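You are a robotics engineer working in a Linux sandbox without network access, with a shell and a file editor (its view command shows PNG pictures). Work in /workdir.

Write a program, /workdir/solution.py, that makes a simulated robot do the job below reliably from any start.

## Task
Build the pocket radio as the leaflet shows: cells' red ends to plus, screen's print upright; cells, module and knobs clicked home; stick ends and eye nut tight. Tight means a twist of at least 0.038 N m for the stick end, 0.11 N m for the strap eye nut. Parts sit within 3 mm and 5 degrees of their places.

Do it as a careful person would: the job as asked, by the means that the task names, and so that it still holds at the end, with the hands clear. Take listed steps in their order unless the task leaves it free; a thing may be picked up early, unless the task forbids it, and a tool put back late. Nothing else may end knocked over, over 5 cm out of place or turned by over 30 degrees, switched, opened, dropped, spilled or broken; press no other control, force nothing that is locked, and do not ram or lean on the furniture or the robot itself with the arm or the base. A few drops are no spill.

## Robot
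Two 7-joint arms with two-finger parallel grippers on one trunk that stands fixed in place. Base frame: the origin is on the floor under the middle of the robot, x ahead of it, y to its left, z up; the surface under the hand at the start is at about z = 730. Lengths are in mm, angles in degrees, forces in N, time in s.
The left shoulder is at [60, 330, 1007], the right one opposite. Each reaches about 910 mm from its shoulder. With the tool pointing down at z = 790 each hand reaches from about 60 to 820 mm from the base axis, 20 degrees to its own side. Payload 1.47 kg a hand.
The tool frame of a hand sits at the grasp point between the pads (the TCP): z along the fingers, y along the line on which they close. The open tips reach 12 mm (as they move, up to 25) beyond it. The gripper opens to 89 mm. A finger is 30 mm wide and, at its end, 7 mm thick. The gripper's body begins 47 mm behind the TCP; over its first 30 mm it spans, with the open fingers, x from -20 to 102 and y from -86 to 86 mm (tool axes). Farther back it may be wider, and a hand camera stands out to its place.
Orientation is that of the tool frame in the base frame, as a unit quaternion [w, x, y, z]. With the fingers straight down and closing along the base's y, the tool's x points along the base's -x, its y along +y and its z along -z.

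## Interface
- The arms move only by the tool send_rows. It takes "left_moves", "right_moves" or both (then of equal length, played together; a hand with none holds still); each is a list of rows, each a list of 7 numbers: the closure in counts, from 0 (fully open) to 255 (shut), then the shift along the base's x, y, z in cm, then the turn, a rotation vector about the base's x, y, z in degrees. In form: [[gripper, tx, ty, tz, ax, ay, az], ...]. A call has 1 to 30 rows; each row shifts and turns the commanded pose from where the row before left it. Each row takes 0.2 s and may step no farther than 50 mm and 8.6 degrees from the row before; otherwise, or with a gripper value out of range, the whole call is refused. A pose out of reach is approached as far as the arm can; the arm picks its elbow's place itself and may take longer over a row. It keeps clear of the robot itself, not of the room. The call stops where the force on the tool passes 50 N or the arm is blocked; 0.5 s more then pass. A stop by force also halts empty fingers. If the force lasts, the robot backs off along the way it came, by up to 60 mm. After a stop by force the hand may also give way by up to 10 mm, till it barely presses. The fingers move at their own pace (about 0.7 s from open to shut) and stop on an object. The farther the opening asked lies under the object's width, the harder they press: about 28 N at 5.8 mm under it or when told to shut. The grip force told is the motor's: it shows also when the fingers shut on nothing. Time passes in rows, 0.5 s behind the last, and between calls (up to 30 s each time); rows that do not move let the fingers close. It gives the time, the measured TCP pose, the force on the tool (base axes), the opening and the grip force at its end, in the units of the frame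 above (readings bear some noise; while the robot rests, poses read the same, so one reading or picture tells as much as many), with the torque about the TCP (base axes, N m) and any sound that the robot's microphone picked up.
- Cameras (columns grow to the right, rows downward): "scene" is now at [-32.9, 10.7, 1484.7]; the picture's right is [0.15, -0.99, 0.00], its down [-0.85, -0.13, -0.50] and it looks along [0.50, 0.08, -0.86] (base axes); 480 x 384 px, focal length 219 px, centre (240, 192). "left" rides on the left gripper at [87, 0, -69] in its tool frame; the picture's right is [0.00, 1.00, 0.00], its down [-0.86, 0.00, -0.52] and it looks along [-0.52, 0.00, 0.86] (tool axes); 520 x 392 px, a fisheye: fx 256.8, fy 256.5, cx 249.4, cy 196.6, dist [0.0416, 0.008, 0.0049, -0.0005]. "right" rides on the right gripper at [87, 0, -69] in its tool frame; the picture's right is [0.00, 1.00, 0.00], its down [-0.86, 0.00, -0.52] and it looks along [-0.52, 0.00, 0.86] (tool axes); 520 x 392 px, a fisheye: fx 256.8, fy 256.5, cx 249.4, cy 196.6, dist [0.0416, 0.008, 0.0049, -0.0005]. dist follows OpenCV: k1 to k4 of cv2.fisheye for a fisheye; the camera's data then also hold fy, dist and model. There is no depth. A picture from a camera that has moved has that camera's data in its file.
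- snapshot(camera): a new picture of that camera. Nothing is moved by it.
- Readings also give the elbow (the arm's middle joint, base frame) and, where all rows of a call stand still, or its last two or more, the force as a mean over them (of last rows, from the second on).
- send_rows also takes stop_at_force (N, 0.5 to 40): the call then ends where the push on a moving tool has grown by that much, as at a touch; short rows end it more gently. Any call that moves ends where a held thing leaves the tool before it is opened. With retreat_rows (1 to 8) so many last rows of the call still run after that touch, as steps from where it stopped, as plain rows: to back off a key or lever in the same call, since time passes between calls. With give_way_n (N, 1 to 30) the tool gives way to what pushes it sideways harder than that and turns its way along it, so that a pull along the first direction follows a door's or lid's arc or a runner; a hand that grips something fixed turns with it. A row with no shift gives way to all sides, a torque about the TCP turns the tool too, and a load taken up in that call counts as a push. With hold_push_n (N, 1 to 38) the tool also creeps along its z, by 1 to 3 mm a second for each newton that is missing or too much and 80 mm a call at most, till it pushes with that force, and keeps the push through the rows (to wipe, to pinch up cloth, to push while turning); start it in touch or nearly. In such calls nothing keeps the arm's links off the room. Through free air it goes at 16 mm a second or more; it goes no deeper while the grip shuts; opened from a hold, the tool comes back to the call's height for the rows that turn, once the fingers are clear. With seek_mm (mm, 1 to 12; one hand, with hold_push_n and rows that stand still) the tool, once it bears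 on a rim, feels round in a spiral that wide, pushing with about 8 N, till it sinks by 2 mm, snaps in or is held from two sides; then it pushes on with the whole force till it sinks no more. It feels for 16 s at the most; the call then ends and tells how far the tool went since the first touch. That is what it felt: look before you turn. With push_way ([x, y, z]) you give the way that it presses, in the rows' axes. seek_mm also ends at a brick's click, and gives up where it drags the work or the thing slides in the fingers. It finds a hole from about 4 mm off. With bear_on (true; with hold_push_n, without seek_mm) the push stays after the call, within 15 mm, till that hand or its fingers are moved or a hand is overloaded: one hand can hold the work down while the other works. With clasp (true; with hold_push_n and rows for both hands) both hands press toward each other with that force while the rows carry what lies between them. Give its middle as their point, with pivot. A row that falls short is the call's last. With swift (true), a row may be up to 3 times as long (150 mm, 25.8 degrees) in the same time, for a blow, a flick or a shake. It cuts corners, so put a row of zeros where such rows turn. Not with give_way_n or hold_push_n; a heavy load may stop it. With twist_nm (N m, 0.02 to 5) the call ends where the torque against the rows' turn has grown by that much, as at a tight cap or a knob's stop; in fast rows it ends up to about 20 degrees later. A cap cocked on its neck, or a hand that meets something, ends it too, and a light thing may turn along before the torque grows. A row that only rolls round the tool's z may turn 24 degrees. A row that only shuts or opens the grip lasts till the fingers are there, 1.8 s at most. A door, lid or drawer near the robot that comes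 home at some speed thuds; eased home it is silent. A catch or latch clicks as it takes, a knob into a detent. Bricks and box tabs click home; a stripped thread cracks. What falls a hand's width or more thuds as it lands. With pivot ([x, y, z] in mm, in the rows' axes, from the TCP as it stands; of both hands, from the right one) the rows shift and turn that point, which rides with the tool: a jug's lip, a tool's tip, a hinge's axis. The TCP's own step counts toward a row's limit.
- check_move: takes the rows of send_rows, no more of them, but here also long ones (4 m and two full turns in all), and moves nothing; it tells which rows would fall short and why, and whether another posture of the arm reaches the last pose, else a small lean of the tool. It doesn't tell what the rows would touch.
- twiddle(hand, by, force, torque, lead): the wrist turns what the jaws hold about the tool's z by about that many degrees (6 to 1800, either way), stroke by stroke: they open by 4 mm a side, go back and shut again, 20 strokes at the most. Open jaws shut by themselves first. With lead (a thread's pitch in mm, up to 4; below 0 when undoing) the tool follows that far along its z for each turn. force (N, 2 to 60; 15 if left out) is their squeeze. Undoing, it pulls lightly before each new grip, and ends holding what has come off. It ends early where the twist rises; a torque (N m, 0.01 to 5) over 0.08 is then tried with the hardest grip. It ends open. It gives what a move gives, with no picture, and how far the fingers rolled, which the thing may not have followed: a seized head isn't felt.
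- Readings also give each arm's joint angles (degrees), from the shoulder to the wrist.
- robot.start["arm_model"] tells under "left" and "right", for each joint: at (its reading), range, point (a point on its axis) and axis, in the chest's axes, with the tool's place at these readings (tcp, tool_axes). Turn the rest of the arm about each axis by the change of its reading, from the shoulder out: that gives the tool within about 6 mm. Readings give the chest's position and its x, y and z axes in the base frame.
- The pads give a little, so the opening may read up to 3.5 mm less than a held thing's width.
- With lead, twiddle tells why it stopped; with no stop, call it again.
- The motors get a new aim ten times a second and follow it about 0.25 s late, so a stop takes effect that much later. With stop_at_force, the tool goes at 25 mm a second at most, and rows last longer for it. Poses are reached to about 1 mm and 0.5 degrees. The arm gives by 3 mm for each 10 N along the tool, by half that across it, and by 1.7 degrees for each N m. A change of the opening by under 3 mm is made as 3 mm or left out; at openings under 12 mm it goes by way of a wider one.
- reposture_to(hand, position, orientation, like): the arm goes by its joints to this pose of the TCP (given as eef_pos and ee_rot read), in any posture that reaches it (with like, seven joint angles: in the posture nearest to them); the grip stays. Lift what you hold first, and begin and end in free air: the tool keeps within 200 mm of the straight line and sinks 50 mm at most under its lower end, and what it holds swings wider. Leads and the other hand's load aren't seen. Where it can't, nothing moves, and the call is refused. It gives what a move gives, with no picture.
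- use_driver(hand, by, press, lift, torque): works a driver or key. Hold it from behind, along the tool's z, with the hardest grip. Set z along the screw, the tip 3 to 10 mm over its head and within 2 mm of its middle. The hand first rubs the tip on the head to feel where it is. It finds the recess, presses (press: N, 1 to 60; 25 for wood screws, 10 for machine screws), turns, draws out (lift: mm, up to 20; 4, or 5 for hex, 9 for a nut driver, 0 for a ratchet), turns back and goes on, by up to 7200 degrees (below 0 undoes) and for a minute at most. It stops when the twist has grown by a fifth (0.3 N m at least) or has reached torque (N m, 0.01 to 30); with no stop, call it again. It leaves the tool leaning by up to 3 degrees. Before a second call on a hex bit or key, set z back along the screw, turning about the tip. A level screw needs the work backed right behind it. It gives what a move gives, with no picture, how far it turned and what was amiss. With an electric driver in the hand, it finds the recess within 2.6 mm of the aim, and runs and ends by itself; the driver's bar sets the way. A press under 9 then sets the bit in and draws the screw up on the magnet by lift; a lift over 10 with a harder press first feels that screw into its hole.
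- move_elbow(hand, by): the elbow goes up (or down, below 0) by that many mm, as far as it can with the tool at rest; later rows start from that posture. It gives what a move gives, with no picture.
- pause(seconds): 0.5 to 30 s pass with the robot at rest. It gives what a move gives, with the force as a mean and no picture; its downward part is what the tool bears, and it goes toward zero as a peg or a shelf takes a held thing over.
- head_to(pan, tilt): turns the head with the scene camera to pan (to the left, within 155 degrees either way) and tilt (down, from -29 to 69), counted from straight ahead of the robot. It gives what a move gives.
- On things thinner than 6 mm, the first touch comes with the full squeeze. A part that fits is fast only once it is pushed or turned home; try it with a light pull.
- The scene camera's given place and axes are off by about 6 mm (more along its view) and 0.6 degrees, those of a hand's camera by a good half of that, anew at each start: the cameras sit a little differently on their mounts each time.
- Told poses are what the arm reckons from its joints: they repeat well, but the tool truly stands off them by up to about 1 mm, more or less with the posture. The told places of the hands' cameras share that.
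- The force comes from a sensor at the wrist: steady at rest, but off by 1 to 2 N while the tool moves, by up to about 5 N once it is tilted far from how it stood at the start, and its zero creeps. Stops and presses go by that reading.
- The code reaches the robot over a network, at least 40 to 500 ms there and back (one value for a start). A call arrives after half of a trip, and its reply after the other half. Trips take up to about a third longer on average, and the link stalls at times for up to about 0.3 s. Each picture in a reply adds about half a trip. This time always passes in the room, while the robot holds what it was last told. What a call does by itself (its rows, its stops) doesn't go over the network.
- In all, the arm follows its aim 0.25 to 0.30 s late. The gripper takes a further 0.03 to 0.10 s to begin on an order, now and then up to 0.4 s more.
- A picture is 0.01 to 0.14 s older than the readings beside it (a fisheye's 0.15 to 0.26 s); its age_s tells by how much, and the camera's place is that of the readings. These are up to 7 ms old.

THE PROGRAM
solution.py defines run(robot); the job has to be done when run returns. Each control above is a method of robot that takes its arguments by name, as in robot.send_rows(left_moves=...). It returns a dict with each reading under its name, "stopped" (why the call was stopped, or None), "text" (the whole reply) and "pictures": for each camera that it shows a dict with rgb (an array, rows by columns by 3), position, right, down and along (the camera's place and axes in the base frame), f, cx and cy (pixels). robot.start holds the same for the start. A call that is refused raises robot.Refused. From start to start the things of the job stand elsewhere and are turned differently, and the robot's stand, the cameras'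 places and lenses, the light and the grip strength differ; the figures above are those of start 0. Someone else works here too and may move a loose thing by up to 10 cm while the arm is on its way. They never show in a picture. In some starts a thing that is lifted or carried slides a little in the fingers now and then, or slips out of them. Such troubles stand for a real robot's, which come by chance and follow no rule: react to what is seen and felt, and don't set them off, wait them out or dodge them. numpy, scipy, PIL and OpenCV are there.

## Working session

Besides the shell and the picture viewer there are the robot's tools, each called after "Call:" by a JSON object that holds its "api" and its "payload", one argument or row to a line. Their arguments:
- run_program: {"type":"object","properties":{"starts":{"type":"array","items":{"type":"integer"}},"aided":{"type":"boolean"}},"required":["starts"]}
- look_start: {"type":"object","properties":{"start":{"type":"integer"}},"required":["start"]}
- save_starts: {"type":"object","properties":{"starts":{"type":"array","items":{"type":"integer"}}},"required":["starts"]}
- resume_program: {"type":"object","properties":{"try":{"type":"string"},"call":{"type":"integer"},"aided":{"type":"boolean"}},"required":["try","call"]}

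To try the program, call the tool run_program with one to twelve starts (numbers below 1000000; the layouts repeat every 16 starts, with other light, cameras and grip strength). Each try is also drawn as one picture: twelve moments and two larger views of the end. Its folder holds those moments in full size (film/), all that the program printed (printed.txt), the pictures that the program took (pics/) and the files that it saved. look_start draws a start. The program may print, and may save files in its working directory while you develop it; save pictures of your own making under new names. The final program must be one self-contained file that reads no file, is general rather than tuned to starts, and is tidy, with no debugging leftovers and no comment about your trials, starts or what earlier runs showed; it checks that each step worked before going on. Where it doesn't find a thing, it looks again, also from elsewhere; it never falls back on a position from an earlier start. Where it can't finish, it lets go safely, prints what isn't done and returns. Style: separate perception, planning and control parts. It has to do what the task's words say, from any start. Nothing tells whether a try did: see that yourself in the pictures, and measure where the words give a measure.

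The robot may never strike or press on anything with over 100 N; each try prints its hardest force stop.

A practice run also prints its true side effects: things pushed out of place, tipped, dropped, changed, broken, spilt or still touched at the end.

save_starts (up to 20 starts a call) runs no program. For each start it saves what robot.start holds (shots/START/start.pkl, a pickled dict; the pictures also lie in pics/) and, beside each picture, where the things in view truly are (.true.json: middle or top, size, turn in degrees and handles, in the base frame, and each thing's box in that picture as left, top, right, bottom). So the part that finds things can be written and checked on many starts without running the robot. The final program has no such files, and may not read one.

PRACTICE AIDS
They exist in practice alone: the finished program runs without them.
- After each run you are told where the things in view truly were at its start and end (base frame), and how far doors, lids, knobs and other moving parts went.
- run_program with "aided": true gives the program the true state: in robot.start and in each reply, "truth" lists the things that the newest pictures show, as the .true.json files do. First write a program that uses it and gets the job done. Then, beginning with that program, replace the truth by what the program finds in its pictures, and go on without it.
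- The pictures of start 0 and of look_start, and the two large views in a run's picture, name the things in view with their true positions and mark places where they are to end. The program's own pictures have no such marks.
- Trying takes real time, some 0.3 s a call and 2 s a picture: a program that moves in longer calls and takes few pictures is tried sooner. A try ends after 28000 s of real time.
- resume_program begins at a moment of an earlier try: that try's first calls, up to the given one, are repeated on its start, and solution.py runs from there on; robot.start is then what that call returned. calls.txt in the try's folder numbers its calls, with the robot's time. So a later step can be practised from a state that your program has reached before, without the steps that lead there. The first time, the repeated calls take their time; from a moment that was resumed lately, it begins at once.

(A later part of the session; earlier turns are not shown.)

```bash
cd /workdir && cat src/i_hand.py && cat dev/log.py
```

```text
# ======================================================================================
# Control
# ======================================================================================

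class Trouble(Exception):
    """Something didn't go as planned; looking again and trying anew may mend it."""


def closure_for(opening):
    return float(np.clip(255 * (1 - opening / WIDEST), 0, 255))


class Hand:
    """One arm with its gripper and its camera. Every move is reckoned from the measured pose."""

    def __init__(self, robot, side):
        self.robot, self.side, self.arm = robot, side, Arm(robot.start, side)
        self.mount, self.offset = CAMERA_IN_TOOL, np.zeros(3)
        self.reply, self.sounds = robot.start, ""
        self.closure, self.held_width = 0.0, None

    def read(self, name):
        return self.reply[f"{self.side}_{name}"]

    def pose(self):
        pose = shift(*self.offset + self.read("eef_pos"))
        pose[:3, :3] = Rotation.from_quat(np.roll(self.read("ee_rot"), -1)).as_matrix()
        return pose

    def view(self):
        picture = self.robot.snapshot(camera=self.side)["pictures"][self.side]
        return View(picture, self.pose()[:3, 3], self.read("grip_width"), self.mount)

    def call(self, control, **arguments):
        """Runs one of the robot's controls and tells why it stopped early, if it did."""
        try:
            self.reply = control(**arguments)
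        except self.robot.Refused as refusal:
            raise Trouble(f"the robot refused a move ({refusal})") from None
        self.sounds += f" {self.reply.get('heard') or ''}"
        if self.held_width and self.read("grip_width") < 0.6 * self.held_width:
            self.held_width = None
            raise Trouble("the part slipped out of the fingers")
        return self.reply["stopped"]

    def follow(self, poses, **options):
        """Goes through the poses, a row for each, and comes to rest."""
        rows = np.array([[self.closure, *(end - start)[:3, 3] / 10, *turn_between(start, end)]
                         for start, end in zip(poses, [*poses[1:], poses[-1]])])
        for first in range(0, len(rows), 30):
            stop = self.call(self.robot.send_rows, **{f"{self.side}_moves": rows[first:first + 30].tolist()}, **options)
            if stop:
                return stop
        return None

    def go(self, poses):
        """Follows a way that ought to be free."""
        stop = self.follow(poses)
        if not self.is_at(poses[-1], 6, 3):
            raise Trouble(f"the arm didn't get all the way ({stop or 'it fell short'})")

    def is_at(self, target, distance, angle):
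        pose = self.pose()
        return norm((target - pose)[:3, 3]) < distance and norm(turn_between(pose, target)) < angle

    def move(self, target):
        if not self.is_at(target, 1, 0.5):
            self.go(line(self.pose(), target))

    def align(self, target):
        """Goes to the pose as exactly as the arm can."""
        for _ in range(4):
            if not self.is_at(target, 0.45, 0.4):
                self.go(line(self.pose(), target))

    def roll(self, angle):
        """Turns the upright tool about the vertical."""
        count = int(abs(angle) / 23) + 1
        self.go([self.pose() @ turn(Z, -part) for part in np.linspace(0, angle, count + 1)])

    def swing_to(self, target):
        """Goes up, round the shoulder and down again to the target."""
        start, joints = self.pose(), self.arm.posture(target)
        wrist = self.arm.wrist_angle(target) if joints is None else joints[6]
        over = self.arm.path(raised(start), self.read("joint angles")[6], raised(target), wrist)
        self.go(line(start, over[0])[:-1] + over + line(over[-1], target)[1:])

    def reposture_to(self, target):
        """Goes up, over the target by the joints into the arm's best posture, and down again."""
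        over = raised(target, TRANSIT_Z)
        joints = self.arm.posture(over)
        self.follow(line(self.pose(), raised(self.pose(), TRANSIT_Z)))
        if joints is None or self.pose()[2, 3] < CRUISE_Z - 3:
            raise Trouble("the arm found no way")
        self.call(self.robot.reposture_to, hand=self.side, position=(over[:3, 3] - self.offset).tolist(),
                  orientation=np.roll(Rotation.from_matrix(over[:3, :3]).as_quat(), 1).tolist(), like=joints.tolist())
        self.move(target)

    def travel(self, target):
        """Goes to the target over all that lies on the bench: by rows with a load or if it is near, else by joints."""
        joints, held = self.arm.posture(raised(target)), self.held_width
        near = joints is None or np.abs(joints - self.read("joint angles")).max() < 25
        first, second = (self.swing_to, self.reposture_to)[::1 if held or near else -1]
        try:
            first(target)
        except Trouble:
            if held != self.held_width:
                raise
            second(target)

    def park(self):
        self.travel(self.arm.pose_at(310, 38 * self.arm.sign, 980, 120 * self.arm.sign))

    def feel(self, target, force, stretch=100.0):
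        """Goes slowly and straight to the target, and tells whether it was stopped by a touch."""
        for waypoint in line(self.pose(), target, stretch)[1:]:
            if self.follow(line(self.pose(), waypoint, 2.5), stop_at_force=force):
                return True
        if not self.is_at(target, 4, 3):
            raise Trouble("the arm fell short")
        return False

    def press(self, force, **options):
        """Pushes along the tool, then eases off."""
        self.follow([self.pose()] * 8, hold_push_n=force, **options)
        self.follow([self.pose()] * 5, hold_push_n=1.5)

    def rub(self, radius):
        """Presses lightly while it goes round in a widening circle."""
        steps = [radius * min(k / 8, 1) * turn(Z, 45 * k)[:3, 0] for k in range(17)] + [np.zeros(3)] * 3
        self.follow([shift(*step) @ self.pose() for step in steps], hold_push_n=3)

    def open(self, opening):
        self.held_width = None
        if closure_for(opening) != self.closure:
            self.closure = closure_for(opening)
            self.follow([self.pose()])

    def grip(self, width):
        self.open(0)
        if not -4.5 < self.read("grip_width") - width < 3:
            raise Trouble(f"the fingers closed to {self.read('grip_width')} mm instead of {width:.0f}")
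        self.held_width = self.read("grip_width")

    def twiddle(self, pitch, torque):
        """Screws the held part on; tells how far the fingers rolled and whether the twist was reached."""
        self.held_width = None
        stop = self.call(self.robot.twiddle, hand=self.side, by=900, force=15, lead=pitch, torque=torque)
        self.closure = closure_for(self.read("grip_width"))
        if stop and "twist" not in stop:
            raise Trouble(f"the part couldn't be turned ({stop})")
        return self.reply["fingers rolled"], bool(stop)


# ---- development only: logging
import pickle as _pk, time as _tm, functools as _ft, sys as _sys
np.set_printoptions(linewidth=200, suppress=True, precision=1)
_L = open('log.txt', 'a', buffering=1); _S = {'n': 0, 'truth': None, 'clock': 0, 'calls': 0}
_TN = {'cell':'lithium cell','face shell':'radio face shell','knob':'trim knob','eye nut':'strap eye nut'}
def _log(*a): print('%.0f #%d' % (_S['clock'], _S['calls']), *a, file=_L)
def _tilt(p): return np.degrees(np.arccos(np.clip(p[2, 2], -1, 1)))
def _th(t):
    s = '%s %s y%.0f t%.0f sc%.2f' % (t.kind.name if t.kind else 'shell', t.middle, heading(t.pose[:3, 2] if abs(t.pose[2,2]) < .8 else t.pose[:3, 0]), _tilt(t.pose), t.score)
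    T = [u for u in _S['truth'] or [] if t.kind and u['name'] == _TN.get(t.kind.name, t.kind.name)]
    if T:
        u = min(T, key=lambda u: norm(np.array(u['centre']) - t.middle)); s += ' | err %s y%s t%s' % (t.middle - u['centre'], u['yaw'], u['tilt'])
    return s
class _Rec:
    def __init__(s, robot): s._r = robot; s.start = robot.start; s.Refused = robot.Refused; s._last = robot.start
    def __getattr__(s, k):
        f = getattr(s._r, k)
        def call(**a):
            try: r = f(**a)
            except s.Refused as e: _log('   REFUSED', k, e); raise
            _S['calls'] += 1
            if k == 'snapshot':
                _S['n'] += 1; h = a['camera']; _S['truth'] = r.get('truth'); B = _S['B']
                who = '-'.join(_sys._getframe(i).f_code.co_name for i in (3, 2)).replace('-view', '').replace('wrapper-', '')
                H = B.hands.get(h)
                _pk.dump({'pic': r['pictures'][h], 'truth': r.get('truth'), 'hand': h, 'state': {k: v for k, v in s._last.items() if k not in ('pictures', 'truth', 'text')},
                          'mount': H and H.mount, 'offset': H and H.offset, 'site': B.world and B.world.site, 'held': B.held and (B.held.kind.name, B.held.pose),
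                          'radio': B.world and [(t.kind and t.kind.name, t.pose) for t in B.world.radio], 'loose': B.world and [(t.kind.name, t.pose, t.score) for t in B.world.loose]},
                         open(f"snap_{_S['n']:03d}_{h}_{who}.pkl", 'wb'))
            else:
                s._last = r; _S['clock'] = r['clock']
                h = a.get('hand') or ('left' if 'left_moves' in a else 'right')
                opts = {x: v for x, v in a.items() if x in ('stop_at_force', 'hold_push_n', 'seek_mm', 'torque', 'push_way')}
                if r.get('stopped') or r.get('heard') or 'hold_push_n' in a or k == 'twiddle':
                    _log('     ', k[:4], *opts.values(), 'at', r[h + '_eef_pos'], 'F', r[h + '_wrist_force'], 'T', r[h + '_wrist_torque'], 'w', r[h + '_grip_width'], r.get('heard') or '', r.get('fingers rolled', ''),
                         str(r.get('stopped') or '').replace('the force on the tool changed by as much as was asked; the commanded pose now lies on the row\'s line, as far along as the tool got', 'TOUCH')[:150])
            return r
        return call
def _wrap(owner, name, after):
    f = owner[name] if isinstance(owner, dict) else getattr(owner, name)
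    @_ft.wraps(f)
    def wrapper(*a, **k):
        r = f(*a, **k); after(r, *a); return r
    owner.__setitem__(name, wrapper) if isinstance(owner, dict) else setattr(owner, name, wrapper)
def _refined(r, t, views, frame, *a):
    who = _sys._getframe(2).f_code.co_name
    if who != 'settle':
        d = inverse(frame) @ r.pose @ t.back @ frame
        _log('    ', who, 'p%d' % _S['n'], 'd', d[:3, 3], turn_between(np.eye(4), d), _th(r))
_wrap(globals(), 'refine', _refined)
_wrap(globals(), 'calibrate', lambda r, *a: _log('cal', r[1][:3, 3], '%.2f' % heading(r[1][:3, 0]), r[2], (r[0] - CAMERA_IN_TOOL)[:3, 3]))
_wrap(globals(), 'find_shell', lambda r, *a: _log('shell', r[0][:2, 3], '%.2f' % r[1]))
_wrap(globals(), 'marking', lambda r, t, v: r is not None and _log('     mark %.2f' % r, telling_face(t)[:3, 2]))
_wrap(globals(), 'settle', lambda r, t, *a: _sys._getframe(2).f_code.co_name == 'take' and _log('    hover p%d' % _S['n'], r.middle - t.middle, _th(r)))
_wrap(World, 'search', lambda r, w, v, c, half, *a: half[1] > 200 and _log('survey', ' '.join('%s%.2f' % (t.kind.name[:2], t.score) for t in w.loose), 'lacking', [k for k, K in KINDS.items() if w.lacking(K)], 'cpu %.0f' % _tm.process_time()))
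_wrap(Builder, 'locate', lambda r, b, step: _log(step.name.upper(), 'p%d' % _S['n'], _th(r)))
_wrap(Builder, 'take', lambda r, b, p: _log('    took', b.hand.side, 'builds' if p.builds else 'moves', 'open +%.0f' % (p.opening - p.width), 'w', b.hand.held_width, 'off', (inverse(p.pick) @ b.hand.pose())[:3, 3], np.round(b.hand.read('joint angles'))))
_wrap(Builder, 'height', lambda r, b, step: _log('      height %.1f' % r, (b.carried().pose - b.world.seat(step))[:2, 3]))
_wrap(Hand, 'align', lambda r, h, t: h.is_at(t, .6, .5) or _log('      align', (h.pose() - t)[:3, 3], turn_between(t, h.pose())))
_init = Builder.__init__
def _new(b, robot): _S['B'] = b; _init(b, robot)
Builder.__init__ = _new
_ti = Trouble.__init__
def _tnew(t, m): _log('!!!', m); _ti(t, m)
Trouble.__init__ = _tnew
_run = run
def run(robot):
    _run(_Rec(robot)); _log('END cpu %.0f' % _tm.process_time())
```

```bash
cd /workdir && cat src/a_geometry.py src/b_models.py src/b_models2.py src/b_models3.py src/b_models4.py
```

```text
"""Builds the pocket radio from the parts that lie around its jig.

Lengths are in mm and angles in degrees; a pose is a 4 x 4 matrix. The file has five parts:
geometry, models of the things, perception, planning, and control with the job's steps.
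"""
import dataclasses
import functools
import itertools

import cv2
import numpy as np
from scipy.optimize import least_squares
from scipy.spatial.transform import Rotation

# ======================================================================================
# Geometry
# ======================================================================================

X, Y, Z = np.eye(3)


def shift(x=0.0, y=0.0, z=0.0):
    pose = np.eye(4)
    pose[:3, 3] = x, y, z
    return pose


def turn(axis, angle=1.0):
    """A turn about the origin; the axis's length multiplies the angle."""
    pose = np.eye(4)
    pose[:3, :3] = cv2.Rodrigues(np.radians(angle) * np.asarray(axis, float))[0]
    return pose


def inverse(pose):
    back = np.eye(4)
    back[:3, :3] = pose[:3, :3].T
    back[:3, 3] = -pose[:3, :3].T @ pose[:3, 3]
    return back


def apply(pose, points):
    return np.asarray(points, float) @ pose[:3, :3].T + pose[:3, 3]


def placed(pose, position):
    """The same orientation at another position."""
    moved = pose.copy()
    moved[:3, 3] = position
    return moved


def nudged(pose, step, about=None):
    """The pose after a shift step[:3] and a turn step[3:] about a point, both in the outer axes."""
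    about = pose[:3, 3] if about is None else about
    return shift(*(about + step[:3])) @ turn(step[3:]) @ shift(*-about) @ pose


def turn_between(start, end):
    """The rotation vector, in the outer axes, that leads from one orientation to the other."""
    return Rotation.from_matrix(end[:3, :3] @ start[:3, :3].T).as_rotvec(degrees=True)


def swing(start, end):
    """The rotation vector of the shortest turn from one direction to the other."""
    axis = np.cross(start, end)
    return unit(axis) * np.degrees(np.arctan2(norm(axis), np.dot(start, end)))


def norm(vectors):
    return np.linalg.norm(vectors, axis=-1)


def unit(vectors):
    return vectors / np.maximum(norm(vectors), 1e-9)[..., None]


def heading(vector):
    return np.degrees(np.arctan2(vector[1], vector[0]))


def wrapped(angle, period=360.0):
    return (angle + period / 2) % period - period / 2


# ======================================================================================
# Models of the things
# ======================================================================================

BENCH_Z = 730.0
BOARD_Z = 741.0

# The shell's frame has its origin under the shell's middle, on the board; x points to the gimbals' side.
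# A floor mark: its place, its bars and the window around it (half sizes), and the colour mix that shows it.
PLUS = [(5.6, 1.5), (1.5, 5.6)], (6.7, 6.7), (0, 1, 0)
MINUS = [(1.5, 5.6)], (4, 7.4), (0, 1, 0)
FLOOR_MARKS = [((-42.0, 25.5, 3.2), *PLUS), ((-42.0, -49.5, 3.2), *PLUS),
               ((-42.0, 50.65, 3.2), *MINUS), ((-42.0, -24.35, 3.2), *MINUS),
               ((29.3, 43.9, 3.2), [(2.4, 17.75)], (6.7, 20), (1, 0, -1)),
               ((29.3, -44.05, 3.2), [(4.0, 17.75)], (6.7, 20), (-1, 0, 1))]


def disc(diameter, x=0.0, y=0.0):
    angles = np.linspace(0, 2 * np.pi, 24 if diameter > 10 else 12, endpoint=False)
    return np.c_[x + diameter / 2 * np.cos(angles), y + diameter / 2 * np.sin(angles)]


def oblong(length, width, x=0.0, y=0.0, corner=0.0):
    angles = np.radians([0, 30, 60, 90] if corner else [45])
    return np.array([(x + sx * (length / 2 - corner) + corner * np.cos(a + k * np.pi / 2),
                      y + sy * (width / 2 - corner) + corner * np.sin(a + k * np.pi / 2))
                     for k, (sx, sy) in enumerate(((1, 1), (-1, 1), (-1, -1), (1, -1))) for a in angles])


def spaced(length, spacing):
    """Evenly spread fractions of a length, about the spacing apart."""
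    count = max(1, int(length / spacing + 0.63))
    return (np.arange(count) + 0.5) / count


class Prism:
    """A convex outline drawn out along z; with no height, it is a print or a hole in a surface."""

    def __init__(self, outline, low, high, colour=None, pose=np.eye(4), edged=True):
        self.outline, self.low, self.high = outline, low, high
        self.colour, self.pose, self.edged = colour, pose, edged
        self.sides = np.c_[np.roll(outline, -1, 0) - outline, np.zeros(len(outline))]
        self.outward = unit(np.cross(self.sides, Z))
        normals = np.vstack([self.outward, Z, -Z]) @ pose[:3, :3].T
        offsets = np.r_[(self.outward[:, :2] * outline).sum(1), high, -low] + normals @ pose[:3, 3]
        self.planes = np.c_[normals, -offsets]
        self.corners = apply(pose, [(*point, z) for z in (low, high) for point in outline])

    def clearance(self, points):
        """How far the points lie outside; below zero inside."""
        return (points @ self.planes[:, :3].T + self.planes[:, 3]).max(-1)

    def edges(self, spacing):
        """Points on the edges, each with its direction and the normals of the two faces that meet there."""
        found = []
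        for i, (corner, side, out) in enumerate(zip(self.outline, self.sides, self.outward)):
            for fraction in spaced(norm(side), spacing):
                point = corner + fraction * side[:2]
                found.append([(*point, self.high), side / spacing * spaced(norm(side), spacing)[0] * 2,
                              out if self.high > self.low else -Z, Z])
                if self.high > self.low:
                    found.append([(*point, self.low), found[-1][1], out, -Z])
            if self.high - self.low > 2.5:
                for fraction in spaced(self.high - self.low, spacing):
                    found.append([(*corner, self.low + fraction * (self.high - self.low)), Z, out, self.outward[i - 1]])
        found = np.array(found) @ self.pose[:3, :3].T
        found[:, 0] += self.pose[:3, 3]
        return found

    def skin(self, spacing):
        """Points spread over the faces, each with its normal."""
        least, size = self.outline.min(0), np.ptp(self.outline, axis=0)
        caps = [least + size * fractions for fractions in itertools.product(*(spaced(s, spacing) for s in size))]
        caps = [point for point in caps if ((point - self.outline) * self.outward[:, :2]).sum(1).max() < -0.8]
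        found = [[(*point, self.high), Z] for point in caps]
        if self.high - self.low > 2.5:
            found += [[(*point, self.low), -Z] for point in caps]
            ends = np.cumsum(norm(self.sides))
            for along in spaced(ends[-1], spacing) * ends[-1]:
                i = np.searchsorted(ends, along)
                point = self.outline[i] + self.sides[i, :2] * (1 - (ends[i] - along) / norm(self.sides[i]))
                found += [[(*point, self.low + fraction * (self.high - self.low)), self.outward[i]]
                          for fraction in spaced(self.high - self.low, spacing)]
        found = np.reshape(found, (-1, 2, 3)) @ self.pose[:3, :3].T
        found[:, 0] += self.pose[:3, 3]
        return found


class Shape:
    """A thing made of prisms, with the sample points by which it is fitted to pictures."""

    def __init__(self, prisms, spacing=None):
        self.solids = [prism for prism in prisms if prism.high > prism.low]
        self.planes = np.vstack([solid.planes for solid in self.solids])
        self.firsts = np.cumsum([0] + [len(solid.planes) for solid in self.solids[:-1]])
        self.corners = np.vstack([solid.corners for solid in self.solids])
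        self.middle = (self.corners.min(0) + self.corners.max(0)) / 2
        self.radius = norm(self.corners - self.middle).max()
        self.points = np.vstack([self.corners, *(solid.corners.mean(0) for solid in self.solids)])
        if spacing:
            self.edges = np.vstack([prism.edges(spacing) for prism in prisms if prism.edged])
            self.points = np.vstack([self.points, self.edges[:, 0]])
            skin, colours = [np.zeros((0, 2, 3))], []
            for i, prism in enumerate(prisms):
                if prism.colour:
                    points = prism.skin(1.4 * spacing)
                    for cover in prisms[i + 1:]:
                        points = points[cover.clearance(points[:, 0]) > 0.8]
                    skin.append(points)
                    colours += [prism.colour] * len(points)
            self.skin, self.colours = np.vstack(skin), np.array(colours)

    def clearance(self, points):
        return np.min([solid.clearance(points) for solid in self.solids], 0)

    def hides(self, points, eye):
        """Which of the points the shape hides from the eye; all in the shape's own frame."""
        start = points @ self.planes[:, :3].T + self.planes[:, 3] + 0.15
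        rate = (eye - points) @ self.planes[:, :3].T
        crossing = -start / np.where(np.abs(rate) < 1e-9, 1e-9, rate)
        enter = np.maximum.reduceat(np.where(rate <= -1e-9, crossing, 0.0), self.firsts, 1)
        leave = np.minimum.reduceat(np.where(rate > -1e-9, crossing, 1.0), self.firsts, 1)
        return (np.maximum(enter, 0) < np.minimum(leave, 1)).any(1)


class Thing:
    """A shape at a pose. A part also has its kind and a score for how well the pictures bore it out."""

    def __init__(self, shape, pose, kind=None, score=0.0):
        self.shape, self.pose, self.kind, self.score = shape, pose, kind, score
        self.back = inverse(pose)
        self.middle = apply(pose, shape.middle)

    def at(self, pose):
        return Thing(self.shape, pose, self.kind, self.score)

    def points(self):
        return apply(self.pose, self.shape.points)

    def clearance(self, points):
        return self.shape.clearance(apply(self.back, points))

    def hides(self, points, eye):
        return self.shape.hides(apply(self.back, points), apply(self.back, eye))

    def gap(self, others, most=30.0):
        """The smallest distance to the other things, up to a limit; below zero where they overlap."""
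        own = self.points()
        for other in others:
            close = own[norm(own - other.middle) < other.shape.radius + most]
            if len(close):
                most = min(most, other.clearance(close).min(), self.clearance(other.points()).min())
        return most


# The hand, in the tool's frame.
DOWN = turn(Y, 180)
WIDEST = 88.8
PALM = Prism(oblong(46, 172, 3), -150, -47)
WRIST = Prism(disc(92), -250, -110)
HAND_CAMERA = Prism(oblong(76, 90, 64), -110, -47)
CAMERA_IN_TOOL = shift(87, 0, -69) @ turn(Z, 90) @ turn(X, -31.11)


def finger_reach(opening):
    """How far the fingertips stand beyond the TCP."""
    return np.interp(opening, [0, 8, 19, 33, 47, 68, 89], [24.6, 25.2, 25.4, 24.8, 23.3, 19.0, 12.1])


def finger_prisms(opening):
    """The two fingers with their links."""
    tip, half = finger_reach(opening), opening / 2
    return [prism for side in (1, -1) for prism in (
        Prism(oblong(30, 40, 0, tip - 20, corner=5), -half * side - 3.5 * (side + 1), -half * side - 3.5 * (side - 1),
              pose=turn(X, 90)),
        Prism(oblong(20, 12, 0, side * (half + 6)), tip - 40, tip - 7),
        Prism(oblong(36, 20, 0, side * (half + 11)), -50, tip - 38),
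        Prism(oblong(28, 42, 0, side * (half + 22)), -50, tip - 52))]


@functools.lru_cache(None)
def hand_shape(opening):
    return Shape([*finger_prisms(opening), PALM, WRIST, HAND_CAMERA], 8)

SIDES = (1, -1)
ALONG_Y = turn(X, -90)

# Things that stay where they are, in the shell's frame.
BACK_SHELL = Shape([Prism(oblong(130, 158, corner=12), 0, 7.5, "dark"), Prism(disc(4.7, 9), 30, 53.5, "steel")], 4)
JIG = Shape([Prism(outline, 0, 6.5) for a in SIDES for b in SIDES
             for outline in (oblong(6, 36, 68.8 * a, 68 * b), oblong(36, 6, 53.8 * a, 83 * b))])
STRIPS = Shape([Prism(oblong(3, 44, x, y), 0, 3) for x in (-127.5, -106.5) for y in (167, 268)]
               + [Prism(oblong(30, 7, -30, y), 0, 6.5) for y in (-181.5, -241.7)], 8)
BOARD = Shape([Prism(oblong(300, 640, -35), -30, 0)])
BENCH = Shape([Prism(oblong(1000, 1500, 230, 290), -60, BENCH_Z - BOARD_Z)])
WORK_AREA = (-45, 25, 0), (197, 455)
MAT_LINES = [((-205, 0, -11), (-205, 330 * side, -11)) for side in SIDES] + [
    ((-200, 350 * side, -11), (120, 350 * side, -11)) for side in SIDES]
SURROUNDINGS = Shape([Prism(oblong(400, 500, 200), -50, 330, pose=shift(148, -50, -11) @ turn(Y, 26)),
                      Prism(oblong(90, 110, 195, 315), -11, 16), Prism(oblong(400, 400, 180, 715), -11, 5)])

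# The parts, each in a frame that lies as the shell's once the part is in its place.
CELL = Shape([Prism(disc(18.3), -22.1, 32.3, "green", ALONG_Y), Prism(disc(18.3), -31.3, -22.1, "red", ALONG_Y),
              Prism(disc(6), -32.4, -31.3, None, ALONG_Y, edged=False)], 3)
MODULE = Shape([Prism(oblong(33.2, 23.2), 0, 24.7, "brass")], 3)
SCREEN = Shape([Prism(oblong(21.8, 108), 0, 1.0, "board"), Prism(oblong(21.3, 51.8), 1.0, 12.7, "dark"),
                Prism(oblong(16.5, 46.6), 12.7, 12.7, "display"), Prism(oblong(7.9, 9.7, 0, -15), 12.7, 12.7, "dark")]
               + [prism for side in SIDES for prism in (
                   Prism(oblong(11, 11, 0, 44 * side), 1.0, 7.7, "steel"),
                   Prism(disc(5.5, 0, 44 * side), 7.7, 25.3, "steel"),
                   Prism(disc(4.4, 0, 32 * side), 1.0, 1.0))], 3)
FACE_SHELL = Shape([Prism(oblong(129.8, 157.8, corner=11.2), 0, 25.9, "white"),
                    Prism(oblong(16.6, 47.6, -12), 25.9, 25.9),
                    Prism(oblong(42, 29, 24.5, corner=4), 25.9, 38, "grey"),
                    Prism(disc(10, 34), 38, 38, "white"), Prism(disc(6.8, 9), 38, 38)]
                   + [Prism(disc(size, x, 44 * side), 25.9, 25.9)
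                      for side in SIDES for size, x in ((39.4, 29), (8.5, -12))], 6)
KNOB = Shape([Prism(disc(15.6), 0, 12.4, "orange")], 2)
STICK_END = Shape([Prism(disc(12.5), 0, 17.5, "steel")], 2)
EYE_NUT = Shape([Prism(disc(16.4), 0, 10.1, "brass"), Prism(disc(14, 0, 16.8), -1.4, 1.4, "brass", turn(X, 90))]
                + [Prism(disc(8.6, 0, 16.8), z, z, None, turn(X, 90)) for z in (-1.4, 1.4)], 2)


def gimbal_shape(colour):
    return Shape([Prism(oblong(45.9, 45.9, corner=3), 0, 26.2, "dark"), Prism(disc(38.2), 26.2, 30.6, colour),
                  Prism(disc(31.1), 30.6, 30.6, "dark"), Prism(disc(7), 30.6, 39, None, edged=False),
                  Prism(disc(3.8), 39, 48, "steel")]
                 + [Prism(disc(3.8, 19 * a, 19 * b), 26.8, 26.8) for a in SIDES for b in SIDES], 4)


# Colours against the board's wood, as log(red / green), log(blue / green) and log brightness: mean and spread.
COLOURS = {"wood": ((0.0, 0.0, -0.03), (0.03, 0.04, 0.2)), "mat": ((-0.32, 0.16, -0.12), (0.055, 0.045, 0.25)),
           "red": ((0.85, 0.12, -0.6), (0.3, 0.12, 0.45)), "green": ((-0.78, -0.35, -0.4), (0.2, 0.13, 0.33)),
           "blue": ((-0.55, 0.75, -0.65), (0.15, 0.18, 0.55)), "orange": ((0.38, -0.36, -0.33), (0.12, 0.19, 0.37)),
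           "brass": ((0.06, -0.4, -0.35), (0.1, 0.22, 0.4)), "white": ((-0.14, 0.24, 0.4), (0.04, 0.055, 0.2)),
           "grey": ((-0.13, 0.25, -0.32), (0.04, 0.06, 0.25)), "steel": ((-0.11, 0.2, 0.0), (0.06, 0.08, 0.35)),
           "display": ((-0.2, 0.15, 0.22), (0.045, 0.06, 0.16)), "board": ((-0.52, -0.04, -0.75), (0.19, 0.11, 0.33)),
           "dark": ((-0.1, 0.19, -0.95), (0.13, 0.16, 0.4))}

UPRIGHT = np.eye(4)
LYING = turn(Y, 90)
ROUND = 30


@dataclasses.dataclass(eq=False)
class Kind:
    """A sort of part.

    colours, blob: what gives it away in a picture, and the width of that patch.
    sure: the score from which a fit counts as the part.
    rests: the orientations in which it can lie, each with the turn about the vertical after which it looks the same.
    symmetry: the turn about its own z after which it fits its seat again.
    grips: the ways to hold it that leave room for the fingers in the radio, each as the place of the
        fingertips' middle, the turn of the jaws about z, and the width.
    bore: the diameter of a hole that alone tells its bottom from its top.
    ribbed: whether ribs alone tell its top from its other sides.
    """

    name: str
    shape: Shape
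    colours: tuple
    blob: int
    sure: float
    rests: list
    symmetry: int
    grips: list
    bore: float = 0.0
    ribbed: bool = False


def gimbal_kind(name, colour):
    return Kind(name, gimbal_shape(colour), (colour, "dark"), 22, 0.45, [(UPRIGHT, 90), (LYING, 360)], 90,
                [((0, 0, 18), 90, 46)])


# From the largest to the smallest.
KINDS = {kind.name: kind for kind in (
    Kind("face shell", FACE_SHELL, ("white",), 60, 0.45, [(UPRIGHT, 360)], 360,
         [((24.5, 0, 28), 90, 46), ((24.5, 0, 29), 0, 30)]),
    Kind("screen board", SCREEN, ("display", "board"), 26, 0.42, [(UPRIGHT, 360)], 360,
         [((0, y, z), 90, 21.3) for y in (-20, 20) for z in (3.5, 6.5)]),
    gimbal_kind("pitch gimbal", "blue"),
    gimbal_kind("throttle gimbal", "red"),
    Kind("cell", CELL, ("green",), 18, 0.45, [(UPRIGHT, 360)], 360, [((0, 0, -5), 90, 18.3)]),
    Kind("link module", MODULE, ("brass",), 15, 0.42, [(UPRIGHT, 180), (LYING, 180)], 180,
         [((0, 0, 12), 0, 23.5)], ribbed=True),
    Kind("eye nut", EYE_NUT, ("brass",), 8, 0.47,
         [(LYING @ turn(Z, roll), 360) for roll in (0, 60, 120)] + [(turn(Y, 115) @ turn(Z, 90), 360), (UPRIGHT, 180)],
         ROUND, [((0, 0, 2.5), 0, 16.4)]),
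    Kind("knob", KNOB, ("orange",), 7, 0.42, [(UPRIGHT, 0), (LYING, 180)], ROUND,
         [((0, 0, 2.5), 0, 15.8)], bore=6.0),
    Kind("stick end", STICK_END, ("steel",), 7, 0.47, [(LYING, 180), (UPRIGHT, 0)], ROUND,
         [((0, 0, 5), 0, 12.5)], bore=3.8))}


@dataclasses.dataclass(eq=False)
class Step:
    """One part's way into the radio.

    seat: where its origin ends, in the shell's frame.
    rim: how high over the seat it can first hit something.
    caught: from how high over the seat it is guided, and may be pushed or turned home.
    push: the force that clicks it home. thread: the pitch and the twist that makes it tight.
    """

    name: str
    kind: Kind
    seat: tuple
    rim: float
    caught: float
    push: float = 0.0
    thread: tuple = ()


# In the leaflet's order.
STEPS = (
    Step("left cell", KINDS["cell"], (-42, 37.5, 14), 14, 9, push=22),
    Step("right cell", KINDS["cell"], (-42, -37.5, 14), 14, 9, push=22),
    Step("link module", KINDS["link module"], (35.5, 0, 3), 10, 5.5, push=26),
    Step("screen board", KINDS["screen board"], (-12, 0, 18), 9, 2.2),
    Step("throttle gimbal", KINDS["throttle gimbal"], (29, 44, 3), 12, 2.2),
    Step("pitch gimbal", KINDS["pitch gimbal"], (29, -44, 3), 12, 2.2),
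    Step("face shell", KINDS["face shell"], (0, 0, 8), 24, 2.0),
    Step("eye nut", KINDS["eye nut"], (9, 0, 46), 8, 6, thread=(0.8, 0.16)),
    Step("left knob", KINDS["knob"], (-12, 44, 36), 8, 6, push=24),
    Step("right knob", KINDS["knob"], (-12, -44, 36), 8, 6, push=24),
    Step("left stick end", KINDS["stick end"], (29, 44, 44), 8, 6, thread=(0.7, 0.06)),
    Step("right stick end", KINDS["stick end"], (29, -44, 44), 8, 6, thread=(0.7, 0.06)))
```

Call:
{"api": "run_program", "payload": {
  "starts": [32,33,34,35,36,37,38,39],
  "aided": true
}}

```text
start 32: the program ran to its end; ended at 1455 s after 820 calls; force stops 0; side effects: none; picture: runs/015_start32/film.png
truly, at the start (base frame, mm): screen board middle [458.0, -280.0, 754.0], turned 98.0 degrees; throttle gimbal middle [339.0, -176.0, 765.0], turned 37.0 degrees; pitch gimbal middle [514.0, -119.0, 765.0], turned -16.0 degrees; radio face shell middle [438.0, 327.0, 760.0], turned 75.0 degrees; lithium cell middle [285.0, 190.0, 750.0], turned -115.0 degrees; lithium cell middle [270.0, 264.0, 750.0], turned 158.0 degrees; link module middle [437.0, -137.0, 754.0], turned -14.0 degrees; stick end middle [319.0, 385.0, 736.0], turned -107.0 degrees; trim knob middle [271.0, 117.0, 747.0], turned 38.0 degrees; stick end middle [273.0, 16.0, 747.0], turned 111.0 degrees; trim knob middle [275.0, -168.0, 747.0], turned 173.0 degrees; strap eye nut middle [327.0, 114.0, 749.0], turned -104.0 degrees; radio back shell middle [443.0, 25.0, 768.0], turned -90.0 degrees; radio building board middle [408.0, 25.0, 739.0], turned -90.0 degrees; radio leaflet middle [730.0, -17.0, 863.0], turned -96.0 degrees
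truly, at the end (base frame, mm): screen board middle [431.0, 24.0, 772.0], turned -90.0 degrees; throttle gimbal middle [472.0, 68.0, 768.0], turned 0.0 degrees; pitch gimbal middle [472.0, -20.0, 768.0], turned 0.0 degrees; radio face shell middle [443.0, 24.0, 768.0], turned -90.0 degrees; trim knob middle [431.0, 68.0, 783.0], turned 71.0 degrees; stick end middle [299.0, -71.0, 747.0], turned 33.0 degrees; strap eye nut middle [452.0, 25.0, 799.0], turned 67.0 degrees; scrap tray middle [638.0, 340.0, 742.0], turned -90.0 degrees
link module: the part is no longer in its place.
face shell: the part slipped out of the fingers.
Stopped, as the left stick end couldn't be put in. Not done: left stick end, right stick end.

start 33: the program ran to its end; ended at 1475 s after 816 calls; force stops 0; side effects: none; picture: runs/015_start33/film.png
truly, at the start (base frame, mm): screen board middle [443.0, -262.0, 757.0], turned 42.0 degrees; throttle gimbal middle [556.0, -327.0, 754.0], turned 87.0 degrees; pitch gimbal middle [536.0, -106.0, 765.0], turned -17.0 degrees; radio face shell middle [504.0, 352.0, 759.0], turned -149.0 degrees; lithium cell middle [270.0, 387.0, 739.0], turned 56.0 degrees; lithium cell middle [390.0, 38.0, 750.0], turned 76.0 degrees; link module middle [450.0, 184.0, 754.0], turned 155.0 degrees; stick end middle [283.0, 183.0, 736.0], turned 57.0 degrees; trim knob middle [323.0, -65.0, 747.0], turned -51.0 degrees; stick end middle [329.0, -155.0, 747.0], turned -18.0 degrees; trim knob middle [393.0, 136.0, 747.0], turned -95.0 degrees; strap eye nut middle [394.0, 101.0, 749.0], turned 157.0 degrees; radio back shell middle [493.0, 25.0, 768.0], turned -90.0 degrees; radio building board middle [458.0, 25.0, 739.0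], turned -90.0 degrees; radio leaflet middle [764.0, -59.0, 863.0], turned -89.0 degrees; scrap tray middle [688.0, 340.0, 742.0], turned -90.0 degrees
truly, at the end (base frame, mm): screen board middle [480.0, 26.0, 772.0], turned -90.0 degrees; throttle gimbal middle [521.0, 70.0, 768.0], turned 90.0 degrees; pitch gimbal middle [522.0, -18.0, 768.0], turned -90.0 degrees; radio face shell middle [492.0, 26.0, 768.0], turned -90.0 degrees; stick end middle [283.0, 183.0, 736.0], turned 57.0 degrees; trim knob middle [480.0, -18.0, 783.0], turned -83.0 degrees; trim knob middle [480.0, 70.0, 783.0], turned -93.0 degrees; strap eye nut middle [502.0, 26.0, 799.0], turned 9.0 degrees
left stick end: the part slipped out of the fingers.
left stick end: the part slipped out of the fingers.
left stick end: the part slipped out of the fingers.
left stick end: the part slipped out of the fingers.
Stopped, as the left stick end couldn't be put in. Not done: left stick end, right stick end.

start 34: the program ran to its end; ended at 1373 s after 600 calls; force stops 0; side effects: none; picture: runs/015_start34/film.png
truly, at the start (base frame, mm): screen board middle [359.0, -299.0, 754.0], turned -118.0 degrees; throttle gimbal middle [540.0, -373.0, 754.0], turned -2.0 degrees; pitch gimbal middle [526.0, -192.0, 765.0], turned -56.0 degrees; radio face shell middle [451.0, 272.0, 760.0], turned -117.0 degrees; lithium cell middle [267.0, 86.0, 750.0], turned 149.0 degrees; lithium cell middle [293.0, 216.0, 750.0], turned 78.0 degrees; link module middle [288.0, -181.0, 754.0], turned 29.0 degrees; stick end middle [398.0, 85.0, 747.0], turned 99.0 degrees; trim knob middle [367.0, 110.0, 747.0], turned -165.0 degrees; stick end middle [408.0, -133.0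, 747.0], turned 31.0 degrees; trim knob middle [329.0, 57.0, 747.0], turned 65.0 degrees; strap eye nut middle [440.0, -264.0, 749.0], turned -145.0 degrees; radio back shell middle [443.0, -25.0, 768.0], turned -90.0 degrees; radio building board middle [408.0, -25.0, 739.0], turned -90.0 degrees; radio leaflet middle [709.0, -117.0, 863.0], turned -83.0 degrees; scrap tray middle [638.0, 290.0, 742.0], turned -90.0 degrees
truly, at the end (base frame, mm): screen board middle [431.0, -25.0, 772.0], turned -90.0 degrees; throttle gimbal middle [472.0, 19.0, 768.0], turned 0.0 degrees; pitch gimbal middle [472.0, -69.0, 768.0], turned -89.0 degrees; radio face shell middle [443.0, -25.0, 768.0], turned -90.0 degrees; stick end middle [472.0, 19.0, 794.0], turned 58.0 degrees; trim knob middle [431.0, -69.0, 783.0], turned -166.0 degrees; stick end middle [472.0, -69.0, 794.0], turned -71.0 degrees; trim knob middle [432.0, 19.0, 783.0], turned 59.0 degrees; strap eye nut middle [452.0, -25.0, 799.0], turned -21.0 degrees
eye nut: the part slipped out of the fingers.
The radio is built.

start 35: the program ran to its end; ended at 1449 s after 820 calls; force stops 0; side effects: none; picture: runs/015_start35/film.png
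truly, at the start (base frame, mm): screen board middle [394.0, -219.0, 754.0], turned 112.0 degrees; throttle gimbal middle [485.0, -369.0, 761.0], turned -31.0 degrees; pitch gimbal middle [548.0, -219.0, 765.0], turned 139.0 degrees; radio face shell middle [513.0, 190.0, 760.0], turned -90.0 degrees; lithium cell middle [259.0, 353.0, 739.0], turned -156.0 degrees; lithium cell middle [413.0, 320.0, 739.0], turned -23.0 degrees; link module middle [559.0, -313.0, 754.0], turned -71.0 degrees; stick end middle [403.0, 215.0, 747.0], turned 7.0 degrees; trim knob middle [402.0, -111.0, 747.0], turned -169.0 degrees; stick end middle [326.0, -214.0, 747.0], turned -61.0 degrees; trim knob middle [315.0, 123.0, 747.0], turned -49.0 degrees; strap eye nut middle [484.0, 322.0, 738.0], turned 70.0 degrees; radio back shell middle [493.0, -25.0, 768.0], turned -90.0 degrees; radio building board middle [458.0, -25.0, 739.0], turned -90.0 degrees; radio leaflet middle [775.0, -102.0, 863.0], turned -88.0 degrees; scrap tray middle [688.0, 290.0, 742.0], turned -90.0 degrees
truly, at the end (base frame, mm): screen board middle [486.0, -33.0, 776.0], turned -62.0 degrees; throttle gimbal middle [503.0, 25.0, 774.0], turned 27.0 degrees; pitch gimbal middle [542.0, -53.0, 775.0], turned 117.0 degrees; radio face shell middle [497.0, -27.0, 772.0], turned -63.0 degrees; stick end middle [439.0, 212.0, 750.0], turned -28.0 degrees; trim knob middle [482.0, -69.0, 785.0], turned -171.0 degrees; stick end middle [326.0, -214.0, 747.0], turned -61.0 degrees; trim knob middle [480.0, 20.0, 786.0], turned -25.0 degrees; strap eye nut middle [503.0, -24.0, 804.0], turned 175.0 degrees
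eye nut: the part couldn't be turned (the grip shut on nothing).
Stopped, as the left stick end couldn't be put in. Not done: left stick end, right stick end.

start 36: the program ran to its end; ended at 518 s after 306 calls; force stops 0; side effects: rd back tipped; rd back on the floor; rd cell0 on the floor; picture: runs/015_start36/film.png
truly, at the start (base frame, mm): screen board middle [622.0, -287.0, 754.0], turned 96.0 degrees; throttle gimbal middle [535.0, -313.0, 761.0], turned -72.0 degrees; pitch gimbal middle [586.0, -130.0, 765.0], turned 89.0 degrees; radio face shell middle [525.0, 251.0, 760.0], turned -35.0 degrees; lithium cell middle [368.0, 197.0, 750.0], turned -174.0 degrees; lithium cell middle [393.0, 39.0, 750.0], turned -143.0 degrees; link module middle [433.0, -22.0, 754.0], turned -118.0 degrees; stick end middle [350.0, 346.0, 736.0], turned -45.0 degrees; trim knob middle [525.0, -83.0, 747.0], turned 162.0 degrees; stick end middle [368.0, 88.0, 747.0], turned 100.0 degrees; trim knob middle [450.0, -187.0, 747.0], turned -57.0 degrees; strap eye nut middle [373.0, 140.0, 749.0], turned -5.0 degrees; radio building board middle [508.0, 25.0, 739.0], turned -90.0 degrees; radio back shell middle [543.0, 25.0, 768.0], turned -90.0 degrees
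truly, at the end (base frame, mm): screen board middle [623.0, -288.0, 754.0], turned 96.0 degrees; throttle gimbal middle [535.0, -316.0, 761.0], turned -75.0 degrees; pitch gimbal middle [587.0, -131.0, 765.0], turned 89.0 degrees; radio face shell middle [526.0, 249.0, 760.0], turned -35.0 degrees; lithium cell middle [489.0, 65.0, 750.0], turned -104.0 degrees; link module middle [434.0, -23.0, 754.0], turned -118.0 degrees; trim knob middle [526.0, -84.0, 747.0], turned 162.0 degrees; stick end middle [369.0, 86.0, 747.0], turned 100.0 degrees; strap eye nut middle [375.0, 135.0, 749.0], turned -5.0 degrees; power plug middle [590.0, 566.0, 736.0], turned -90.0 degrees; video plug middle [632.0, 600.0, 736.0], turned -90.0 degrees; power plug middle [674.0, 566.0, 736.0], turned -90.0 degrees
left cell: the part didn't go into its seat.
left cell: the part didn't go into its seat.
left cell: the part isn't seen in its place.
left cell: the part didn't click home.
left cell: the part slipped out of the fingers.
left cell: the part isn't where it was expected.
left cell: the fingers closed to 0.0 mm instead of 18.
Stopped, as the arm didn't get all the way (it fell short). Not done: left cell, right cell, link module, screen board, throttle gimbal, pitch gimbal, face shell, eye nut, left knob, right knob, left stick end, right stick end.

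start 37: the program ran to its end; ended at 1120 s after 602 calls; force stops 0; side effects: none; picture: runs/015_start37/film.png
truly, at the start (base frame, mm): screen board middle [398.0, -258.0, 754.0], turned 160.0 degrees; throttle gimbal middle [551.0, -293.0, 765.0], turned 105.0 degrees; pitch gimbal middle [579.0, 145.0, 765.0], turned 17.0 degrees; radio face shell middle [527.0, 305.0, 760.0], turned 72.0 degrees; lithium cell middle [321.0, 217.0, 750.0], turned 32.0 degrees; lithium cell middle [321.0, 151.0, 750.0], turned 16.0 degrees; link module middle [442.0, 161.0, 754.0], turned 161.0 degrees; stick end middle [400.0, 233.0, 747.0], turned 43.0 degrees; trim knob middle [477.0, -289.0, 747.0], turned 139.0 degrees; stick end middle [332.0, 0.0, 747.0], turned -58.0 degrees; trim knob middle [332.0, -187.0, 747.0], turned -6.0 degrees; strap eye nut middle [299.0, 303.0, 737.0], turned -167.0 degrees; radio back shell middle [493.0, 25.0, 768.0], turned -90.0 degrees; radio building board middle [458.0, 25.0, 739.0], turned -90.0 degrees; radio leaflet middle [765.0, -20.0, 863.0], turned -92.0 degrees; scrap tray middle [688.0, 340.0, 742.0], turned -90.0 degrees
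truly, at the end (base frame, mm): screen board middle [484.0, 32.0, 772.0], turned -90.0 degrees; throttle gimbal middle [525.0, 76.0, 768.0], turned 90.0 degrees; pitch gimbal middle [648.0, 59.0, 753.0], turned 108.0 degrees; radio face shell middle [527.0, 312.0, 760.0], turned 73.0 degrees; lithium cell middle [454.0, -6.0, 755.0], turned -90.0 degrees; lithium cell middle [454.0, 69.0, 755.0], turned -90.0 degrees; link module middle [532.0, 32.0, 757.0], turned -90.0 degrees; stick end middle [401.0, 238.0, 747.0], turned 43.0 degrees; trim knob middle [481.0, -282.0, 747.0], turned 139.0 degrees; stick end middle [335.0, 5.0, 747.0], turned -58.0 degrees; strap eye nut middle [300.0, 303.0, 737.0], turned -168.0 degrees; video plug middle [666.0, 600.0, 736.0], turned -90.0 degrees
left cell: the part slipped out of the fingers.
screen board: the part slipped out of the fingers.
pitch gimbal: the part slipped out of the fingers.
pitch gimbal: the fingers closed to 0.0 mm instead of 46.
pitch gimbal: the fingers closed to 0.0 mm instead of 46.
pitch gimbal: the fingers closed to 0.0 mm instead of 46.
pitch gimbal: the fingers closed to 0.0 mm instead of 46.
pitch gimbal: the fingers closed to 0.0 mm instead of 46.
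pitch gimbal: the part isn't where it was expected.
pitch gimbal: the part isn't where it was expected.
pitch gimbal: the fingers closed to 0.0 mm instead of 46.
pitch gimbal: the fingers closed to 0.0 mm instead of 46.
pitch gimbal: the fingers closed to 0.0 mm instead of 46.
pitch gimbal: the part isn't where it was expected.
pitch gimbal: the fingers closed to 0.0 mm instead of 46.
pitch gimbal: the part isn't where it was expected.
Stopped, as the pitch gimbal couldn't be put in. Not done: pitch gimbal, face shell, eye nut, left knob, right knob, left stick end, right stick end.

start 38: the program ran to its end; ended at 2394 s after 1075 calls; force stops 2, the hardest at 53 N; side effects: none; picture: runs/015_start38/film.png
truly, at the start (base frame, mm): screen board middle [360.0, -271.0, 754.0], turned -87.0 degrees; throttle gimbal middle [581.0, -318.0, 765.0], turned 38.0 degrees; pitch gimbal middle [597.0, -112.0, 765.0], turned -81.0 degrees; radio face shell middle [534.0, 241.0, 760.0], turned 69.0 degrees; lithium cell middle [351.0, 322.0, 739.0], turned -28.0 degrees; lithium cell middle [354.0, 57.0, 750.0], turned -77.0 degrees; link module middle [279.0, -122.0, 747.0], turned 103.0 degrees; stick end middle [448.0, -155.0, 747.0], turned -103.0 degrees; trim knob middle [335.0, 122.0, 747.0], turned 33.0 degrees; stick end middle [466.0, 81.0, 747.0], turned -69.0 degrees; trim knob middle [458.0, -188.0, 747.0], turned 169.0 degrees; strap eye nut middle [443.0, 112.0, 749.0], turned -118.0 degrees; radio back shell middle [493.0, -25.0, 768.0], turned -90.0 degrees; radio building board middle [458.0, -25.0, 739.0], turned -90.0 degrees; radio leaflet middle [770.0, -56.0, 863.0], turned -87.0 degrees; scrap tray middle [688.0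, 290.0, 742.0], turned -90.0 degrees
truly, at the end (base frame, mm): screen board middle [481.0, -25.0, 772.0], turned -91.0 degrees; throttle gimbal middle [522.0, 19.0, 768.0], turned 1.0 degrees; pitch gimbal middle [522.0, -69.0, 768.0], turned -179.0 degrees; radio face shell middle [493.0, -25.0, 768.0], turned -90.0 degrees; stick end middle [522.0, -69.0, 794.0], turned -156.0 degrees; trim knob middle [482.0, 19.0, 783.0], turned 34.0 degrees; stick end middle [522.0, 19.0, 794.0], turned -60.0 degrees; trim knob middle [481.0, -69.0, 783.0], turned -163.0 degrees; strap eye nut middle [502.0, -25.0, 799.0], turned 62.0 degrees; power plug middle [540.0, 516.0, 736.0], turned -90.0 degrees; video plug middle [582.0, 550.0, 736.0], turned -90.0 degrees; power plug middle [624.0, 516.0, 736.0], turned -90.0 degrees
link module: the arm didn't get all the way (stopped in row 1 (right hand): the force on the tool passed its limit at 53 N (the readings are from after the stop); the commanded pose is now the measured one).
right knob: the part lies where it can't be gripped.
The radio is built.

start 39: the program ran to its end; ended at 1385 s after 598 calls; force stops 0; side effects: none; picture: runs/015_start39/film.png
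truly, at the start (base frame, mm): screen board middle [472.0, -250.0, 757.0], turned 75.0 degrees; throttle gimbal middle [600.0, -366.0, 760.0], turned -89.0 degrees; pitch gimbal middle [618.0, -147.0, 765.0], turned 5.0 degrees; radio face shell middle [558.0, 277.0, 760.0], turned 5.0 degrees; lithium cell middle [395.0, 281.0, 750.0], turned 64.0 degrees; lithium cell middle [399.0, 197.0, 750.0], turned -24.0 degrees; link module middle [359.0, 116.0, 754.0], turned -121.0 degrees; stick end middle [501.0, 125.0, 747.0], turned 86.0 degrees; trim knob middle [365.0, -11.0, 747.0], turned -70.0 degrees; stick end middle [476.0, 131.0, 747.0], turned 16.0 degrees; trim knob middle [362.0, -136.0, 747.0], turned 150.0 degrees; strap eye nut middle [359.0, -195.0, 749.0], turned -149.0 degrees; radio building board middle [508.0, -25.0, 739.0], turned -90.0 degrees; radio back shell middle [543.0, -25.0, 768.0], turned -90.0 degrees; radio leaflet middle [801.0, -106.0, 863.0], turned -91.0 degrees
truly, at the end (base frame, mm): screen board middle [531.0, -24.0, 772.0], turned -90.0 degrees; throttle gimbal middle [572.0, 19.0, 768.0], turned -90.0 degrees; pitch gimbal middle [572.0, -69.0, 768.0], turned 0.0 degrees; radio face shell middle [543.0, -25.0, 768.0], turned -90.0 degrees; stick end middle [572.0, 19.0, 794.0], turned 50.0 degrees; trim knob middle [531.0, -68.0, 783.0], turned -104.0 degrees; stick end middle [572.0, -69.0, 794.0], turned 67.0 degrees; trim knob middle [531.0, 20.0, 783.0], turned 145.0 degrees; strap eye nut middle [552.0, -25.0, 799.0], turned -112.0 degrees; video plug middle [632.0, 549.0, 736.0], turned -90.0 degrees; power plug middle [674.0, 516.0, 736.0], turned -90.0 degrees
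The radio is built.
```

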